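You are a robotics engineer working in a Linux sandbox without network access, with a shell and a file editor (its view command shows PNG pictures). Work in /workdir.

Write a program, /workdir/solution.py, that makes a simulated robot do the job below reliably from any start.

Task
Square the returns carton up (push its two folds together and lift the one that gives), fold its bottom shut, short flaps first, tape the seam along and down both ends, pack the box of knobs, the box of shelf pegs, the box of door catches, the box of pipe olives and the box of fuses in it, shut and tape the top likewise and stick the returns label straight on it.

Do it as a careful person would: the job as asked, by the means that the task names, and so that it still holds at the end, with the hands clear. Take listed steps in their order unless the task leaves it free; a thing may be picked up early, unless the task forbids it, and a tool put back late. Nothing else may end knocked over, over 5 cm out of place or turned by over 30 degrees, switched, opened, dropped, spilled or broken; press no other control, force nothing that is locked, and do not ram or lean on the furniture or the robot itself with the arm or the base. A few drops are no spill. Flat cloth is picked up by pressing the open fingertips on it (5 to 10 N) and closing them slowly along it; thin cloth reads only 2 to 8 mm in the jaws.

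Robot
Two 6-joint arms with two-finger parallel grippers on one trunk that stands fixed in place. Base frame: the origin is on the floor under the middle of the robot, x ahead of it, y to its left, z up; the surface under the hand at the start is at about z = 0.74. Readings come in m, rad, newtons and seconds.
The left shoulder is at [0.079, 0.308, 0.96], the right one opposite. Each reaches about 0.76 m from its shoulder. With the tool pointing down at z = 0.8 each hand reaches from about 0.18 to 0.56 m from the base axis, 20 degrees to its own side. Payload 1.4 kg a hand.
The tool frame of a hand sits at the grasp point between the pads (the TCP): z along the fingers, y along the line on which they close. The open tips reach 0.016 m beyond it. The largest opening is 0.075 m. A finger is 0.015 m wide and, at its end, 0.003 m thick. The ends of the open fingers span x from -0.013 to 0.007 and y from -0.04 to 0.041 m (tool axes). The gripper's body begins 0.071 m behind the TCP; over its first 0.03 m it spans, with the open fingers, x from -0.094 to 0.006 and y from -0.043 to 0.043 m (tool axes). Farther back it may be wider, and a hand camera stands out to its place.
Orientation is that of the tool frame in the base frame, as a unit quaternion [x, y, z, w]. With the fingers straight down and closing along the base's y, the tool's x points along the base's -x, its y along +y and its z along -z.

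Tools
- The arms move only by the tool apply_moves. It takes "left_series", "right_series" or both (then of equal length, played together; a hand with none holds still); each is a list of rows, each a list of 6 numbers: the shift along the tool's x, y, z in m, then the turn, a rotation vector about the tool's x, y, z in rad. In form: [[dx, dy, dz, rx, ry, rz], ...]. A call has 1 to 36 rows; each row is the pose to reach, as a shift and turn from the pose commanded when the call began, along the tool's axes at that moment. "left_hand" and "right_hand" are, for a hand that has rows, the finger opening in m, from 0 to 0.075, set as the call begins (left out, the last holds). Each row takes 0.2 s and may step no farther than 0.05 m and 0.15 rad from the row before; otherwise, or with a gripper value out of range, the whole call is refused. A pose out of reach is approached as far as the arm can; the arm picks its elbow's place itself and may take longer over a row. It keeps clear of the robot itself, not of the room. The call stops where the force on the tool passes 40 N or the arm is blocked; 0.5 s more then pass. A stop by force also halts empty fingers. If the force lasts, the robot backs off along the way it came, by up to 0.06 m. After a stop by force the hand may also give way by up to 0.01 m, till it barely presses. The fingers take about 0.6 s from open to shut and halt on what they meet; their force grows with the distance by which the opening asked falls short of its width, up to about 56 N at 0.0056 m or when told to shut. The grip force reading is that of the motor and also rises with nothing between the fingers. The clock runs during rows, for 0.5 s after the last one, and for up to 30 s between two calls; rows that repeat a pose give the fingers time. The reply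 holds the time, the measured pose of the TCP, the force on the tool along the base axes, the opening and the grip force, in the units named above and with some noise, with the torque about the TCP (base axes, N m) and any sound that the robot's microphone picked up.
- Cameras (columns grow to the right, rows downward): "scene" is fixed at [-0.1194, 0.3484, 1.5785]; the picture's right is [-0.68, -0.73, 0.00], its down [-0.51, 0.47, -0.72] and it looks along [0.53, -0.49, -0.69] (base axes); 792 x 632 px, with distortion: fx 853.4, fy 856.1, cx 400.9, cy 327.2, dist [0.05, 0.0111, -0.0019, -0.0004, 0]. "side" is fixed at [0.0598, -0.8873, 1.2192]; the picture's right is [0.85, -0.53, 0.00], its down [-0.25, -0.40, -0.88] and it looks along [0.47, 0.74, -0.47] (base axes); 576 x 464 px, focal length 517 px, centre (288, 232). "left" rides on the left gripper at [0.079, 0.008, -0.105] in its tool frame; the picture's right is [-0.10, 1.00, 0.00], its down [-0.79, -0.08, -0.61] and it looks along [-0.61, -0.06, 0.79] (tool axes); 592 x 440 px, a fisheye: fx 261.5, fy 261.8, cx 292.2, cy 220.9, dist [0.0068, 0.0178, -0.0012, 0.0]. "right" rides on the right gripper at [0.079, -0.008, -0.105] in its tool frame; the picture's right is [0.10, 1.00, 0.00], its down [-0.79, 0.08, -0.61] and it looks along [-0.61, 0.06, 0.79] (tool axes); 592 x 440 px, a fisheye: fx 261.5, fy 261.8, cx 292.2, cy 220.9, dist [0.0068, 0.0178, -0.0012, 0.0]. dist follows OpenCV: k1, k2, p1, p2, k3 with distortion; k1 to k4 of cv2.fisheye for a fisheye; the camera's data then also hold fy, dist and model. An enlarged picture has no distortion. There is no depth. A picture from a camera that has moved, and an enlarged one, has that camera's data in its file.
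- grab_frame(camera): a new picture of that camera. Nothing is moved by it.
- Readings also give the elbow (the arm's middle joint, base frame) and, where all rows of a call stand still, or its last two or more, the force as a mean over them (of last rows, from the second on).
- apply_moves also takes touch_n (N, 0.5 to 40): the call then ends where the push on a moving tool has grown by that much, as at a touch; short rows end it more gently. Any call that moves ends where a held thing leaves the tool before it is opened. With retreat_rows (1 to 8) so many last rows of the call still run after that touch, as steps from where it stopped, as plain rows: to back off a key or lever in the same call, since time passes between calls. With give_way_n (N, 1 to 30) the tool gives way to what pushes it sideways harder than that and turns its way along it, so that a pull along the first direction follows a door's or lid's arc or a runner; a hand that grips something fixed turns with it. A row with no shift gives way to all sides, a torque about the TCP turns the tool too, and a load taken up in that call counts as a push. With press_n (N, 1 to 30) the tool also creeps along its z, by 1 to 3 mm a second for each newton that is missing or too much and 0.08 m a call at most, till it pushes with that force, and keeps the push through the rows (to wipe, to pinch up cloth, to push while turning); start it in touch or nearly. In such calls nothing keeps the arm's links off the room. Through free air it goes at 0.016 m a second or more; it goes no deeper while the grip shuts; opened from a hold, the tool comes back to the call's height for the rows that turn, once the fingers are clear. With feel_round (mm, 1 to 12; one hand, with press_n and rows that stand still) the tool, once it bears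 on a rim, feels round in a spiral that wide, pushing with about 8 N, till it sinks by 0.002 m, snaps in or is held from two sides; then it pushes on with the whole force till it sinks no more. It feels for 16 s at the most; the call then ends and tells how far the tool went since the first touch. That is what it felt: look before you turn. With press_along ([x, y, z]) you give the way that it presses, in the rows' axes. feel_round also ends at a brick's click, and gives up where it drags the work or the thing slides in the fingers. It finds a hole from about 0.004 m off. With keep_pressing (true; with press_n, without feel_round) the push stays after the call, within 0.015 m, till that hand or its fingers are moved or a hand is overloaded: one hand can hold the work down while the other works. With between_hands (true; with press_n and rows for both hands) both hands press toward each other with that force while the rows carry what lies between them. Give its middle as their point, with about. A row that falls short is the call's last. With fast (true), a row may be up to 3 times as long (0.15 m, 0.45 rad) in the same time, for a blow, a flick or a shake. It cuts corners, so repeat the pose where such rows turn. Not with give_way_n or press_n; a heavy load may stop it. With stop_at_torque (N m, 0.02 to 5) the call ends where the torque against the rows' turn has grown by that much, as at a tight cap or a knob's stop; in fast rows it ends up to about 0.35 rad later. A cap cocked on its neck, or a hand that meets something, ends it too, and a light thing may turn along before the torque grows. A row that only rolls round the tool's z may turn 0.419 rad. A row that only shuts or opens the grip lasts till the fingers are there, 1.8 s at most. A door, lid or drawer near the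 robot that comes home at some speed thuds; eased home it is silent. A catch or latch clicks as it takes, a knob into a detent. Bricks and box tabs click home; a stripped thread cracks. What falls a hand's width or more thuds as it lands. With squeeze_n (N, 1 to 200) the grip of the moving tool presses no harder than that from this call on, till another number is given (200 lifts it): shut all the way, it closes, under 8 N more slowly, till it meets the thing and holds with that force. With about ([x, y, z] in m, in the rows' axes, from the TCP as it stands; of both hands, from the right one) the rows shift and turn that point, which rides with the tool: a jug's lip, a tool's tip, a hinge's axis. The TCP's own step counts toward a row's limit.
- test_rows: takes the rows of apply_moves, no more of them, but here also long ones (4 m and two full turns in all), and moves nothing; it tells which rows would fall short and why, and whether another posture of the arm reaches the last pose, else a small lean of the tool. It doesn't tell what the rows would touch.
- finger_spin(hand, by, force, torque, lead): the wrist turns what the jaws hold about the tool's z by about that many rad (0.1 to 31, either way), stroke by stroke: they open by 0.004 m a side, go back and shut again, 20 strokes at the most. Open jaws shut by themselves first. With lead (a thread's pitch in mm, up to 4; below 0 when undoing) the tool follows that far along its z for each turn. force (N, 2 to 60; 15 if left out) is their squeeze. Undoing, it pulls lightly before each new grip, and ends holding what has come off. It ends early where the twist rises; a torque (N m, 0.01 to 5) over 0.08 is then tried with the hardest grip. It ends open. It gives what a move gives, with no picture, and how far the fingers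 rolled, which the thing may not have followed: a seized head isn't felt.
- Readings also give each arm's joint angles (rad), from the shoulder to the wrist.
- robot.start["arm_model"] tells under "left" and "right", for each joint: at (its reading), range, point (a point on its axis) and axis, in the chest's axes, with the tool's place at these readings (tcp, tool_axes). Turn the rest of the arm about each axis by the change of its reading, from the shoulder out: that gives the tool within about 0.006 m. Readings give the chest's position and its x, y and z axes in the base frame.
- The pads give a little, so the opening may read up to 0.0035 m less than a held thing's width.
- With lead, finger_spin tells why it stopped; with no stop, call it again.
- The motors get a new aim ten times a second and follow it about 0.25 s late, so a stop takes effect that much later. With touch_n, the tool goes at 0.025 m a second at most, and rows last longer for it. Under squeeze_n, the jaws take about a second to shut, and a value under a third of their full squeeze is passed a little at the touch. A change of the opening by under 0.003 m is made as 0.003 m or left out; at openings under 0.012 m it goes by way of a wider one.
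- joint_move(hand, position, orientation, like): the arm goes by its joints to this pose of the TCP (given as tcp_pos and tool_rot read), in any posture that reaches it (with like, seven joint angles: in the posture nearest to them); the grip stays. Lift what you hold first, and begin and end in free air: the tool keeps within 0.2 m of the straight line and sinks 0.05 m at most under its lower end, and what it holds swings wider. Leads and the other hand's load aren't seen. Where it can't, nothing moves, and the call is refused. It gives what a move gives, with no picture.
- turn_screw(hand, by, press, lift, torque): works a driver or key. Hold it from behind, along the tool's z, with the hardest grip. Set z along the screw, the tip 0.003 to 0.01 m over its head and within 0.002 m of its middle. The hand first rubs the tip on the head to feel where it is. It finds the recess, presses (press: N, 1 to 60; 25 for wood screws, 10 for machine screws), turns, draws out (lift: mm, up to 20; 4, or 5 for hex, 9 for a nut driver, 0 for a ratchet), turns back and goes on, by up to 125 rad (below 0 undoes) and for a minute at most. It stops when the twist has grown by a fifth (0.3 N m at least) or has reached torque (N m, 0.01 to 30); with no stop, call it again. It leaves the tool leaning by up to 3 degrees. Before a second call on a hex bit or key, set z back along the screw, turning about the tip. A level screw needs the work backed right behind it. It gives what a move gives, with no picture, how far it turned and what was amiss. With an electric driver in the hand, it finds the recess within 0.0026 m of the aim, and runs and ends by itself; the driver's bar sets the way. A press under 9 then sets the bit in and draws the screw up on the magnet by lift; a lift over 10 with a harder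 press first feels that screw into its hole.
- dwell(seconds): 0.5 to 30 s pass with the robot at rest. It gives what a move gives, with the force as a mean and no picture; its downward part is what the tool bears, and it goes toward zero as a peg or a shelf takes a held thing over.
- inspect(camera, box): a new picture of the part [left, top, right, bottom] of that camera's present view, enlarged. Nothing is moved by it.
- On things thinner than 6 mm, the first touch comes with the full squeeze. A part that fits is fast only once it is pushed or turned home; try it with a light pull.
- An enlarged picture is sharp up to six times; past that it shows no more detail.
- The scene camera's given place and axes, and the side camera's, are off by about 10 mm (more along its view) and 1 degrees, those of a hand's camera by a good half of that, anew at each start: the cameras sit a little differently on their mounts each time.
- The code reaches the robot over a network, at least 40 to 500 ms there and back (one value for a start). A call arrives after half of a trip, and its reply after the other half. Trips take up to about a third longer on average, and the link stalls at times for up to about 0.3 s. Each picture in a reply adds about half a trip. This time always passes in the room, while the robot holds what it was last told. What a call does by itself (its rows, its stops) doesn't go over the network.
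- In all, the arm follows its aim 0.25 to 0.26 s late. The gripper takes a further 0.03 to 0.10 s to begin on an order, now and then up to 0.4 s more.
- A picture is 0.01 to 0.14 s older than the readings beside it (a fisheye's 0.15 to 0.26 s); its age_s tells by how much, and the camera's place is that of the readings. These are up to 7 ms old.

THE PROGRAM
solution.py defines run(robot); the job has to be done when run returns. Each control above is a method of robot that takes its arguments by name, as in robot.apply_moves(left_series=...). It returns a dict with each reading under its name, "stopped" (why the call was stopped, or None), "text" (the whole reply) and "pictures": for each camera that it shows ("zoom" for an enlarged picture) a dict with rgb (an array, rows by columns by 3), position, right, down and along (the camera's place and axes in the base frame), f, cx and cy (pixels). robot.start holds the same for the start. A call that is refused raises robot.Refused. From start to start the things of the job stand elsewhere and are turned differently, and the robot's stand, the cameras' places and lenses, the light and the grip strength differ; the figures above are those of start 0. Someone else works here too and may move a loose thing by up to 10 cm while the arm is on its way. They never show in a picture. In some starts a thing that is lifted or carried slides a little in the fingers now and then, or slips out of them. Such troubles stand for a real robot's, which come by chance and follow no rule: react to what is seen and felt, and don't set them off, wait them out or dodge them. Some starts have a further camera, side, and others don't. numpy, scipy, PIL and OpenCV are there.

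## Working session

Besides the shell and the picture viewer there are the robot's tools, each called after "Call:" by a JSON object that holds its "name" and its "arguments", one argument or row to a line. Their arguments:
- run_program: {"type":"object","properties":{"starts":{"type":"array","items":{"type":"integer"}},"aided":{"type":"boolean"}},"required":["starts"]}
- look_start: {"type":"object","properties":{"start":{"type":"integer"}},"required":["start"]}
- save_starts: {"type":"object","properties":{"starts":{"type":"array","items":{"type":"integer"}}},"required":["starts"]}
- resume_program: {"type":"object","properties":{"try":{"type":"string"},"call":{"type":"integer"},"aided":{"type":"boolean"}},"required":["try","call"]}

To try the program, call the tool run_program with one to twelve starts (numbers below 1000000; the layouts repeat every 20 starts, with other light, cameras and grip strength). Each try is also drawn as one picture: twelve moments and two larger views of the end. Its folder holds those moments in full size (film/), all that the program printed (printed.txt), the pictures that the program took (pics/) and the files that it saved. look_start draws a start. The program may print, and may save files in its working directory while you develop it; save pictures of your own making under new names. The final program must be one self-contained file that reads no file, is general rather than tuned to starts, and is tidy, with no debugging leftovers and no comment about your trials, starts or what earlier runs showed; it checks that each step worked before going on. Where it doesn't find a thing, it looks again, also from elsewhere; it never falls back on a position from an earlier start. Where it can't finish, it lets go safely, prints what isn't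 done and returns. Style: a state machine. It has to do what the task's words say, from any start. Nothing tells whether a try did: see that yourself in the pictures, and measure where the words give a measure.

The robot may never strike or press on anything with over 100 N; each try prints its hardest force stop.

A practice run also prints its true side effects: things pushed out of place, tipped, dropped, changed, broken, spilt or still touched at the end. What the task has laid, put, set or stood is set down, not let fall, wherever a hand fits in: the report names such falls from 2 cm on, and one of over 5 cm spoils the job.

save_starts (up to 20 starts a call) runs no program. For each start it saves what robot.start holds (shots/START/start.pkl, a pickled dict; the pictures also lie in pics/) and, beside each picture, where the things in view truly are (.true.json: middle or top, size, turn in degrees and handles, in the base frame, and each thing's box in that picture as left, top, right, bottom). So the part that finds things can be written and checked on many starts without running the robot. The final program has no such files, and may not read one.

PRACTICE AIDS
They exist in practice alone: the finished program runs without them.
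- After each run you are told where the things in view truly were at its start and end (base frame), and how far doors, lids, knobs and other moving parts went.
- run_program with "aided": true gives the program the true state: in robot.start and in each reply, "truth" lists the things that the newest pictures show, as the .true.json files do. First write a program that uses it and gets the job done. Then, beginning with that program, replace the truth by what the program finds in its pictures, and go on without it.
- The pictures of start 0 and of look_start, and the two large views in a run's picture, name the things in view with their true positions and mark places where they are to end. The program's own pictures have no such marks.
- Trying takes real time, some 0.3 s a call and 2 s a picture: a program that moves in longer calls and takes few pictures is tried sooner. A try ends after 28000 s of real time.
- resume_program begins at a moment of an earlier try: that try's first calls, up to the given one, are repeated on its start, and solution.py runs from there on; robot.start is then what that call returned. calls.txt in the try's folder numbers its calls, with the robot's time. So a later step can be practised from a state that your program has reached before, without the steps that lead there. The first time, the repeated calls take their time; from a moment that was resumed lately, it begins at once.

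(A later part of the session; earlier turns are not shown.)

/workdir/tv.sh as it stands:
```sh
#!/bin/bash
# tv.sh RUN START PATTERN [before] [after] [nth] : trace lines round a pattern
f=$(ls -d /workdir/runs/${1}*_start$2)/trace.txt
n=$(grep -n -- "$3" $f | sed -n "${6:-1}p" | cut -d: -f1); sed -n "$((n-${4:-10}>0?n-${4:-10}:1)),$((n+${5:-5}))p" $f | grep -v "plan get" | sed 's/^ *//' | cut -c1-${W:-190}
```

```bash
cd /workdir; W=230 ./tv.sh 092 536 "left the tool" 14 26 | head -60; ls runs/092_start536/film runs/092_start536/see | tail -40
```

```text
see watch [298] sc+si+le share 0.96 m 0.96 n 383 0.93/0.95/0.97 p [ 0.416 -0.16   0.876] wall [ 0.346 -0.212  0.877] yaw -51.3 up 1.00 corner 88 flaps [90, 89, 90, 90] TRUE [0.346, -0.215, 0.876] yaw -51.0 tilt 90 lbf=90 lw=88 fbf
[299] t=356.2 r p=[560,-338,1047] e=[0,1,-4] a=1 F=[4,-3,-4] w=22/59
[300] t=357.3 r p=[559,-337,1048] e=[-1,1,-3] a=1 F=[2,-1,-4] w=22/60
[301] t=358.3 r p=[559,-338,1052] e=[-1,0,0] a=0 F=[1,0,-5] w=22/60
[302] t=359.6 r p=[549,-326,1053] e=[0,-2,2] a=1 F=[2,-2,-2] w=22/60
roller [134.   0.   1.] 0 False
[303] t=360.9 l p=[367,-98,944] e=[0,2,2] a=0 F=[-1,1,16] w=29 r p=[550,-327,1056] e=[-1,0,4] a=1 F=[0,0,-6] w=22/60
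roller [137.  -0.   3.] 0 False
[304] t=362.1 l p=[367,-98,944] e=[0,2,2] a=0 F=[-2,1,16] w=29 r p=[552,-328,1053] e=[1,-1,6] a=2 F=[5,-6,-3] w=22/60 | heard: rip
roller [140.   1.  -1.] 1 False
[305] t=364.2 r p=[551,-329,1092] e=[0,-2,1] a=2 F=[1,-4,-5] w=22/60 | heard: rip
roller [140.  -1.  39.] 2 False
roller [140.  -1.  39.] 2 False
[306] t=365.9 l p=[366,-98,944] e=[-1,2,2] a=0 F=[-2,2,14] w=29 r p=[551,-328,1094] e=[0,-1,4] a=1 F=[0,0,-3] w=22/60
[307] t=368.3 r p=[540,-310,1168] e=[24,-27,31] a=4 F=[1,0,-1] w=0 | stopped: stopped in row 7 (right hand): the held thing left the tool; the commanded pose is now the measured one | heard: snap, thud
!!! TROUBLE BOTTOM_TAPE stopped in row 7 (right hand): the held thing left the tool
[310] t=370.9 l p=[370,-100,961] e=[1,0,9] a=1 F=[2,-2,3] w=28 r p=[544,-306,1206] e=[2,1,24] a=6 F=[-2,0,-3] w=0
[311] t=372.4 l p=[370,-101,964] e=[1,-1,12] a=1 F=[2,-1,5] w=37
[312] t=373.6 l p=[368,-99,1013] e=[-1,1,1] a=0 F=[-3,4,-2] w=36
[313] t=375.5 r p=[543,-305,1208] e=[1,2,26] a=6 F=[0,0,0] w=0
[315] t=380.5 r p=[392,-342,928] e=[-1,0,0] a=0 F=[1,0,0] w=0
see find tape gun: nothing
[320] t=383.2 r p=[395,-356,994] e=[-2,0,-3] a=1 F=[2,0,-1] w=0
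see find tape gun: nothing
[325] t=385.6 r p=[364,-320,941] e=[-2,0,0] a=0 F=[2,-2,0] w=0
see find tape gun: nothing
[330] t=390.6 l p=[267,497,999] e=[-3,-3,-1] a=1 F=[2,2,1] w=36
[332] t=392.9 r p=[371,-210,1003] e=[-1,-1,0] a=0 F=[-1,-1,-1] w=0
see find tape gun: nothing
[337] t=396.8 r p=[395,-432,949] e=[-1,0,1] a=0 F=[-2,2,-1] w=0
see find tape gun: nothing
[342] t=400.2 r p=[445,-357,996] e=[-2,-1,-1] a=0 F=[-2,2,0] w=0
see find tape gun: nothing
!!! in recovery set_down the tape gun can't be found
=== BOTTOM_TAPE call 345 t=400.2 real 650
[347] t=405.3 l p=[391,119,1071] e=[0,1,0] a=1 F=[-2,-1,-1] w=36 r p=[355,-226,1036] e=[0,0,-1] a=0 F=[1,-2,1] w=0
see watch [351] sc+si+le+ri share 0.91 m 0.91 n 644 0.96/0.96/0.86/0.86 p [ 0.416 -0.163  0.876] wall [ 0.346 -0.214  0.876] yaw -51.5 up 1.00 corner 88 flaps [89, 53, 89, 53] TRUE [0.348, -0.217, 0.876] yaw -51.0 tilt 90 fbf=53 r
=== BOTTOM_TAPE call 351 t=405.3 real 659
see watch [355] sc+si+le+ri share 0.91 m 0.91 n 645 0.99/0.95/0.84/0.86 p [ 0.416 -0.163  0.876] wall [ 0.346 -0.214  0.876] yaw -51.5 up 1.00 corner 88 flaps [89, 53, 89, 53] TRUE [0.348, -0.217, 0.876] yaw -51.0 tilt 90 fbf=53 r
taping [105] [30] 0.016 | 0.018 [-0.07 -0.  ] [ 0.5   0.   -0.87] | 0.017 [-0.04   0.064] [ 0.71 -0.56 -0.42] | 0.015 [-0.05   0.048] [ 0.59 -0.67 -0.45]
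gun to [ 0.585 -0.617  0.769] 23.0 0.015 0.01 [-0.195] [34.] [-1] [0.]
0355_099_watch.jpg
0355_099_watch.pkl
0360_101_confirm_tape_gun.jpg
0360_101_confirm_tape_gun.pkl
0398_103_watch.jpg
0398_103_watch.pkl
0402_105_watch.jpg
0402_105_watch.pkl
0407_107_confirm_tape_gun.jpg
0407_107_confirm_tape_gun.pkl
0445_109_watch.jpg
0445_109_watch.pkl
0449_111_watch.jpg
0449_111_watch.pkl
0456_113_confirm_tape_gun.jpg
0456_113_confirm_tape_gun.pkl
0494_115_watch.jpg
0494_115_watch.pkl
0498_117_watch.jpg
0498_117_watch.pkl
0505_119_confirm_tape_gun.jpg
0505_119_confirm_tape_gun.pkl
0543_121_watch.jpg
0543_121_watch.pkl
0547_123_watch.jpg
0547_123_watch.pkl
0552_125_confirm_tape_gun.jpg
0552_125_confirm_tape_gun.pkl
0590_127_watch.jpg
0590_127_watch.pkl
0594_129_watch.jpg
0594_129_watch.pkl
0599_131_confirm_tape_gun.jpg
0599_131_confirm_tape_gun.pkl
0637_133_watch.jpg
0637_133_watch.pkl
0641_135_watch.jpg
0641_135_watch.pkl
0646_137_confirm_tape_gun.jpg
0646_137_confirm_tape_gun.pkl
```

View /workdir/runs/092_start536/film.png

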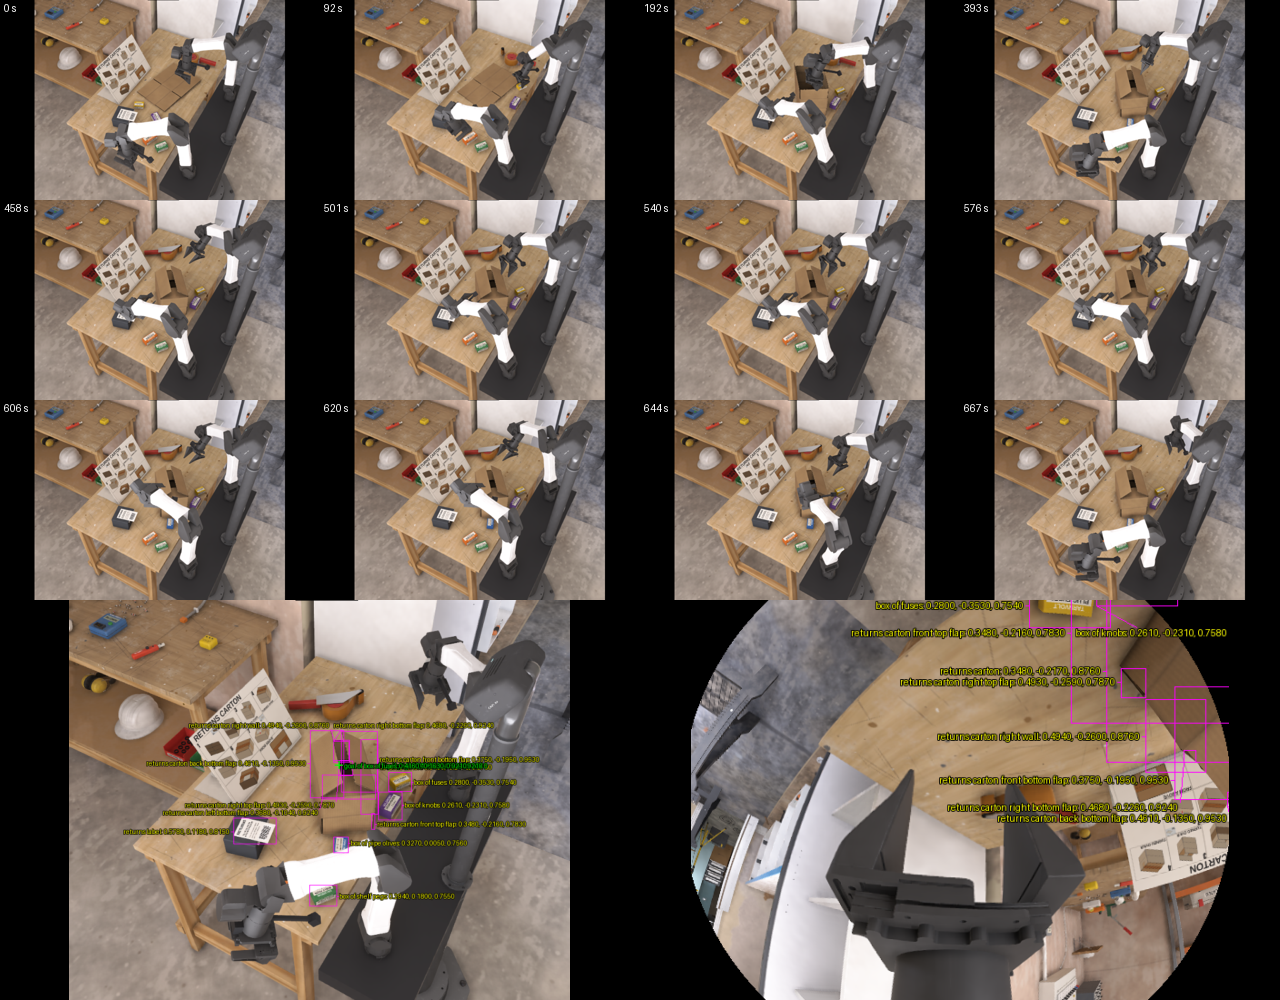

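```bash
cd /workdir && ls
```

```text
__pycache__
allmock.sh
bak
devlib.py
ed.py
exp
final.py
go.sh
last.sh
lib.py
m.py
mk.sh
mock.py
old
pics
py
runs
rv.py
see.sh
shots
smoke.py
solution.py
src
st.sh
start0
svall.sh
tmp
tools_montage.py
tr.sh
tv.sh
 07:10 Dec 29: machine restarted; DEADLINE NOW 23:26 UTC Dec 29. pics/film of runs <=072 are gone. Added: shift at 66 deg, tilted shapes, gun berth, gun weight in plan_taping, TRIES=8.
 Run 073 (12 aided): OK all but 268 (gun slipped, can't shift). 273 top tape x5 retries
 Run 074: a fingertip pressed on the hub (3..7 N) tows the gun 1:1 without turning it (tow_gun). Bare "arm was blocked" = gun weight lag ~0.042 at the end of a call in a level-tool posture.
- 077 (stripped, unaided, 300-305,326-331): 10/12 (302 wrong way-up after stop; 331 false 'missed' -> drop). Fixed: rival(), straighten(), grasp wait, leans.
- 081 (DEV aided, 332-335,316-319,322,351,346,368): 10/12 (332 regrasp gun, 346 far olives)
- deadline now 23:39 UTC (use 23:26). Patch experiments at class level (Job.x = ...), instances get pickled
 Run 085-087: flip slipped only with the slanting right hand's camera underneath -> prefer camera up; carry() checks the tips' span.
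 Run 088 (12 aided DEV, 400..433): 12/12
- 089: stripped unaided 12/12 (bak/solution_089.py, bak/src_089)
```

```bash
cd /workdir && wc -l src/* && awk '/^[0-9]+ /{n=$1} /While/{m=$0} /gave up/{print n,m}' tmp/mix3a.txt; grep -c "" tmp/mix3a.txt; ls runs/092_start536 runs/092_start536/film; ls runs/092_start536/see | tail -30
```

```text
   316 src/a_geom.py
   115 src/b_room.py
   320 src/c_motion.py
   276 src/d_things.py
   260 src/e_sight.py
   210 src/f_eyes.py
   347 src/g_bench.py
   128 src/h_survey.py
   288 src/i_boxes.py
   609 src/j_carton.py
   418 src/k_tape.py
   129 src/l_label.py
   150 src/m_job.py
    84 src/z_dev.py
  3650 total
276 While trying to square the carton up: the arms can't square the carton.
291 While trying to square the carton up: the arms can't square the carton.
130
runs/092_start536:
calls.txt
cp_0000_SURVEY.pkl
cp_0040_CLEAR.pkl
cp_0084_SQUARE.pkl
cp_0107_STAND.pkl
cp_0131_BOTTOM_SHORT.pkl
cp_0188_BOTTOM_LONG.pkl
cp_0239_BOTTOM_TAPE.pkl
cp_0345_BOTTOM_TAPE.pkl
cp_0351_BOTTOM_TAPE.pkl
cp_0392_BOTTOM_TAPE.pkl
cp_0398_BOTTOM_TAPE.pkl
cp_0439_BOTTOM_TAPE.pkl
cp_0445_BOTTOM_TAPE.pkl
cp_0488_BOTTOM_TAPE.pkl
cp_0494_BOTTOM_TAPE.pkl
cp_0537_BOTTOM_TAPE.pkl
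cp_0543_BOTTOM_TAPE.pkl
cp_0584_BOTTOM_TAPE.pkl
cp_0590_BOTTOM_TAPE.pkl
cp_0631_BOTTOM_TAPE.pkl
cp_0637_BOTTOM_TAPE.pkl
film
film.png
pics
printed.txt
see
solution.py
survey.pkl
trace.txt

runs/092_start536/film:
00_0s.png
01_92s.png
02_192s.png
03_393s.png
04_458s.png
05_501s.png
06_540s.png
07_576s.png
08_606s.png
09_620s.png
10_644s.png
11_667s.png
0445_109_watch.jpg
0445_109_watch.pkl
0449_111_watch.jpg
0449_111_watch.pkl
0456_113_confirm_tape_gun.jpg
0456_113_confirm_tape_gun.pkl
0494_115_watch.jpg
0494_115_watch.pkl
0498_117_watch.jpg
0498_117_watch.pkl
0505_119_confirm_tape_gun.jpg
0505_119_confirm_tape_gun.pkl
0543_121_watch.jpg
0543_121_watch.pkl
0547_123_watch.jpg
0547_123_watch.pkl
0552_125_confirm_tape_gun.jpg
0552_125_confirm_tape_gun.pkl
0590_127_watch.jpg
0590_127_watch.pkl
0594_129_watch.jpg
0594_129_watch.pkl
0599_131_confirm_tape_gun.jpg
0599_131_confirm_tape_gun.pkl
0637_133_watch.jpg
0637_133_watch.pkl
0641_135_watch.jpg
0641_135_watch.pkl
0646_137_confirm_tape_gun.jpg
0646_137_confirm_tape_gun.pkl
```

```bash
cd /workdir && cp bak/solution_089.py solution.py && cat src/d_things.py
```

```text
# ----------------------------------------------------------------------------
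# The things of the job. Colours are ranges of brightness, hue (degrees) and strength; see class View.
# ----------------------------------------------------------------------------
class Colour:
    def __init__(self, bright, hue, strength):
        self.bright, self.hue, self.strength = bright, hue, strength

    def __call__(self, tones):
        """How well some tones fit, from 0 to 1."""
        def within(value, low, high, soft):
            return np.clip(np.minimum(value - low, high - value) / soft + 0.5, 0, 1)

        bright, red, yellow = np.moveaxis(tones, -1, 0)
        half = (self.hue[1] - self.hue[0]) / 2
        hue = wrap(deg(np.arctan2(yellow, red)) - self.hue[0] - half, 360)
        return (within(bright, *self.bright, 0.3) * within(hue, -half - 4, half + 4, 8)
                * within(np.hypot(red, yellow), *self.strength, 0.1))


class Thing:
    """Something made of blocks, with most of its colour round its heart. The parts named in round are drums."""
    round = ()
    heart = NOWHERE
    period = math.pi

    def __init__(self, T, size, colour):
        self.T, self.size, self.colour = T, np.asarray(size), colour

    def placed(self, T):
        thing = object.__new__(type(self))
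        thing.__dict__.update(self.__dict__, T=T)
        return thing

    def moved(self, by):
        return self.placed(nudged(self.T, by))

    def postures(self):
        """The thing in each of the ways that it can lie on the table."""
        return [self]

    def blocks(self):
        return [block(self.T, *self.size)]

    def bounds(self):
        """Blocks to keep clear of; the first is the part that is gripped."""
        return self.blocks()

    def seamless(self):
        """For each block, those of its faces (-x, +x, -y, +y, -z, +z) whose edges don't show."""
        return np.zeros((len(self.blocks()), 6), bool)

    def surface(self, tones):
        """How much some tones look like the thing."""
        return self.colour(tones)

    def likeness(self, inner, outer, part):
        """How much the tones on the two sides of a step in a picture look like those at the thing's edge."""
        return self.colour(inner) * (1 - self.colour(outer))

    def merit(self, fit):
        """How surely a fit shows the thing, from 0 to 1."""
        return fit.share


# The tape gun's frame: origin in the roller's middle, x from the handle to the roller, y toward the roll,
# z up when it lies on its side plate.
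GUN_HEIGHT, ROLLER = 0.029, 0.012
GUN_MIDDLE, HANDLE, HUB = vec(-0.14, 0.045, 0), vec(-0.233, 0.0335, 0), vec(-0.106, 0.059, 0)
RED = Colour((3.2, 5.4), (20, 44), (0.7, 3))
TAPE = Colour((3.4, 5.4), (54, 74), (0.78, 3))


class Gun(Thing):
    round = (1, 2)
    heart = HUB
    period = 2 * math.pi
    weight, middle, squeeze, play = 4.0, GUN_MIDDLE, 200, 0.0025

    def __init__(self):
        super().__init__(pose((0, 0, TABLE + GUN_HEIGHT)), (0.31, 0.02, 0.058), RED)

    def blocks(self):
        return [block(self.T @ pose(HANDLE), 0.124, 0.019, 0.028),
                block(self.T @ pose(HUB), 0.073, 0.073, 0.05), block(self.T @ pose(HUB), 0.1075, 0.1075, 0.048)]

    def bounds(self):
        return [block(self.T @ pose(HANDLE), 0.124, 0.02, 0.03), block(self.T @ pose((-0.072, 0.05, 0)), 0.168, 0.124, 0.058)]

    def balls(self):
        return np.array([(0, 0, z, 0.013) for z in (-0.016, 0.016)] + [(-0.035, 0.015, 0, 0.026)]
                        + [(*(HUB + 0.027 * heading(a)), 0.031) for a in np.arange(6) * math.pi / 3]
                        + [(x, HANDLE[1], 0, 0.018) for x in (-0.18, -0.215, -0.25, -0.282)])

    def likeness(self, inner, outer, part):
        return np.where(part == 2, TAPE(inner), RED(inner) * (1 - RED(outer)))

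    def merit(self, fit):
        """The roll looks alike from all sides, so the handle has to be seen."""
        handle = np.concatenate(fit.met)[fit.part == 0] > 0.3
        return min(fit.share, 0.2 + handle.sum() / (len(handle) + 2))


class HeldGun(Gun):
    """The gun in the fingers. It is moved along its own axes, and turned about the grip."""

    def __init__(self, tool, grip):
        super().__init__()
        self.T, self.pivot = tool @ inv(grip), pose(origin(grip))

    def moved(self, by):
        return self.placed(self.T @ nudged(self.pivot, by) @ inv(self.pivot))


# The carton's frame: origin in the middle between its walls, x along the long walls, z along the tube.
# Sides 0 to 3 face +x, +y, -x and -y. Ends are 1 (toward +z) and -1. A flap's angle is 0 when it
# stands straight and a right angle when it is shut.
LENGTH, WIDTH, BOARD = 0.24, 0.17, 0.0036
HINGE = (0.047, 0.0505)
FLAP, SLIT = 0.0862, 0.003
SHORT, LONG = (0, 2), (1, 3)
SHUT, FLAT = math.pi / 2, rad(2)
LID = HINGE[1] + BOARD / 2
CARTON_WEIGHT = 1.1
KRAFT, KRAFT_TONE = Colour((3.0, 5.5), (50, 74), (0.3, 1.0)), vec(4.7, 0.225, 0.43)


class Carton(Thing):
    def __init__(self, T, corner=SHUT, flaps=None):
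        super().__init__(T, (LENGTH, WIDTH, 2 * LID), KRAFT)
        self.corner = corner
        self.flaps = flaps or {(end, side): 0.0 for end in (1, -1) for side in range(4)}

    def folded(self, sides, angle):
        return Carton(self.T, self.corner, {**self.flaps, **{(1, side): angle for side in sides}})

    def moved(self, by):
        """The carton shifted and turned by six numbers, then sheared by one and its flaps folded by eight."""
        flaps = {key: angle + more for (key, angle), more in zip(self.flaps.items(), by[7:])}
        return Carton(nudged(self.T, by), self.corner + by[6], flaps)

    def upended(self):
        """The same carton, counted from its other end."""
        flaps = {(end, side): self.flaps[-end, -side % 4] for end, side in self.flaps}
        return Carton(self.T @ np.diag([1.0, -1, -1, 1]), math.pi - self.corner, flaps)

    def wall(self, side):
        """A wall's pose: origin in its middle, x along it, y inward, z along the tube."""
        c, s = math.cos(self.corner), math.sin(self.corner)
        ax, ay, mx, my = ((c, s, LENGTH, 0), (-1, 0, c * WIDTH, s * WIDTH))[side % 2]
        k = 1 if side < 2 else -1
        return self.T @ [[k * ax, -k * ay, 0, k * (mx + ay * BOARD) / 2], [k * ay, k * ax, 0, k * (my - ax * BOARD) / 2],
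                         [0, 0, 1, 0], [0, 0, 0, 1]]

    def hinge(self, side, end=1):
        return self.wall(side) @ [[end, 0, 0, 0], [0, 1, 0, 0], [0, 0, end, end * HINGE[side % 2]], [0, 0, 0, 1]]

    def flap(self, side, angle):
        """A flap's pose: origin in the middle of its hinge, x along that, y out of its inner face, z to its edge."""
        return self.hinge(side) @ pose(R=rot(-X, angle))

    def blocks(self):
        """Each side's wall and its two flaps."""
        out = []
        for side in range(4):
            span = (WIDTH, LENGTH)[side % 2]
            out.append((self.wall(side), np.array([span / 2, BOARD / 2, HINGE[side % 2]])))
            for end in (1, -1):
                c, s = math.cos(self.flaps[end, side]), math.sin(self.flaps[end, side])
                T = self.hinge(side, end) @ [[1, 0, 0, 0], [0, c, s, s * FLAP / 2], [0, -s, c, c * FLAP / 2], [0, 0, 0, 1]]
                out.append((T, np.array([span / 2 - SLIT, BOARD / 2, FLAP / 2])))
        return out

    def seamless(self):
        out = np.zeros((12, 6), bool)
        out[::3, 4:] = True
        for side in range(4):
            bend = self.corner if side % 2 == 0 else math.pi - self.corner
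            out[3 * side, :2] = bend < 0.4, math.pi - bend < 0.4
            for i, end in ((1, 1), (2, -1)):
                out[3 * side + i, 4] = abs(self.flaps[end, side]) < 0.4
                if min(self.flaps[end, long] for long in LONG) > rad(70):
                    out[3 * side + i, 5 if side in LONG else slice(None)] = True
        return out

    def likeness(self, inner, outer, part):
        return 0.1 + 0.9 * KRAFT(inner)

    def grounded(self):
        """The carton raised or lowered till it rests on the table."""
        return self.placed(raised(self.T, TABLE - corners(self.blocks())[:, 2].min()))


def flat_carton(x, y, yaw):
    return Carton(lying(x, y, 0, yaw) @ pose(R=rot(X, SHUT)), FLAT).grounded()


BOXES = {"knobs": ((0.085, 0.045, 0.036), Colour((3, 5.4), (-75, -20), (0.22, 3))),
         "shelf pegs": ((0.07, 0.045, 0.03), Colour((3, 5.4), (120, 190), (0.24, 3))),
         "door catches": ((0.09, 0.04, 0.034), Colour((3.3, 5.4), (46, 64), (0.9, 3))),
         "pipe olives": ((0.06, 0.042, 0.032), Colour((3, 5.4), (220, 255), (0.3, 3))),
         "fuses": ((0.065, 0.04, 0.028), Colour((3.3, 5.4), (75, 92), (0.9, 3)))}
PRINT = Colour((3.9, 6), (-200, 200), (-1, 0.24))
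WHITE = Colour((4.7, 6), (-200, 200), (-1, 0.25))
WOOD = Colour((4.2, 5.6), (54, 80), (0.28, 0.85))


class Box(Thing):
    """One of the small boxes: coloured, with white print."""
    weight, middle, squeeze, play = 1.0, NOWHERE, 15, 0.008

    def __init__(self, name, order=(0, 1, 2)):
        size, colour = np.take(BOXES[name][0], order), BOXES[name][1]
        super().__init__(pose((0, 0, TABLE + size[2] / 2)), size, colour)
        self.name, self.faded = name, Colour(colour.bright, colour.hue, (0.8 * colour.strength[0], 3))

    def postures(self):
        """Flat, on a side, and on end."""
        return [Box(self.name, order) for order in ((0, 1, 2), (0, 2, 1), (1, 2, 0))]

    def balls(self):
        return np.array([(k * (self.size[0] / 2 - 0.017), 0, 0, 0.024) for k in (-1, 0, 1)])

    def surface(self, tones):
        return np.maximum(self.colour(tones), 0.6 * PRINT(tones))

    def likeness(self, inner, outer, part):
        return np.maximum(self.faded(inner), 0.7 * PRINT(inner)) * (1 - self.colour(outer)) * (1 - 0.7 * PRINT(outer))

    def merit(self, fit):
        """From afar its thin coloured border hardly shows, so the colours in and round its outline count too."""
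        inner, outer = (np.concatenate(tones) for tones in zip(*(outline.tones() for outline in fit.outlines)))
        both = min(1, self.faded(inner).mean() / 0.1) * min(1, PRINT(inner).mean() / 0.1)
        return 0.7 * fit.share + 0.35 * both * (1 - 2 * self.colour(outer).mean())


class Label(Thing):
    """The label on its feeder. Its x runs from the end that stands out to the end that sticks."""

    def __init__(self):
        super().__init__(pose((0, 0, TABLE + 0.075)), (0.114, 0.076, 0.0004), WHITE)

    def bounds(self):
        return [self.blocks()[0], block(self.T @ pose((0.026, 0, -0.038)), 0.106, 0.12, 0.074)]


LABEL_BITE = vec(-0.04, 0, 0)


class HeldLabel(Label):
    """The label in the fingers, as three leaves that droop one after the other."""

    def __init__(self, T, bends=rad([13, 6])):
        super().__init__()
        self.T, self.bends, self.colour = T, bends, PRINT

    def moved(self, by):
        return HeldLabel(nudged(self.T @ pose(LABEL_BITE), by) @ pose(-LABEL_BITE), self.bends + by[6:])

    def blocks(self):
        third = self.size[0] / 3
        leaves = [self.T @ pose(-third * X)]
        for bend in self.bends:
            leaves.append(leaves[-1] @ pose(third / 2 * X, rot(Y, bend)) @ pose(third / 2 * X))
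        return [block(T, third, *self.size[1:]) for T in leaves]

    def seamless(self):
        out = np.zeros((3, 6), bool)
        out[1:, 0] = out[:2, 1] = True
        return out

    def flattened(self):
        """Its pose, if it is lowered onto something level with the fingers where they are."""
        R = rot(Z, yaw_of(axis(self.T, 1)) - math.pi / 2)
        return pose(at(self.T, LABEL_BITE), R) @ pose(-LABEL_BITE)
```

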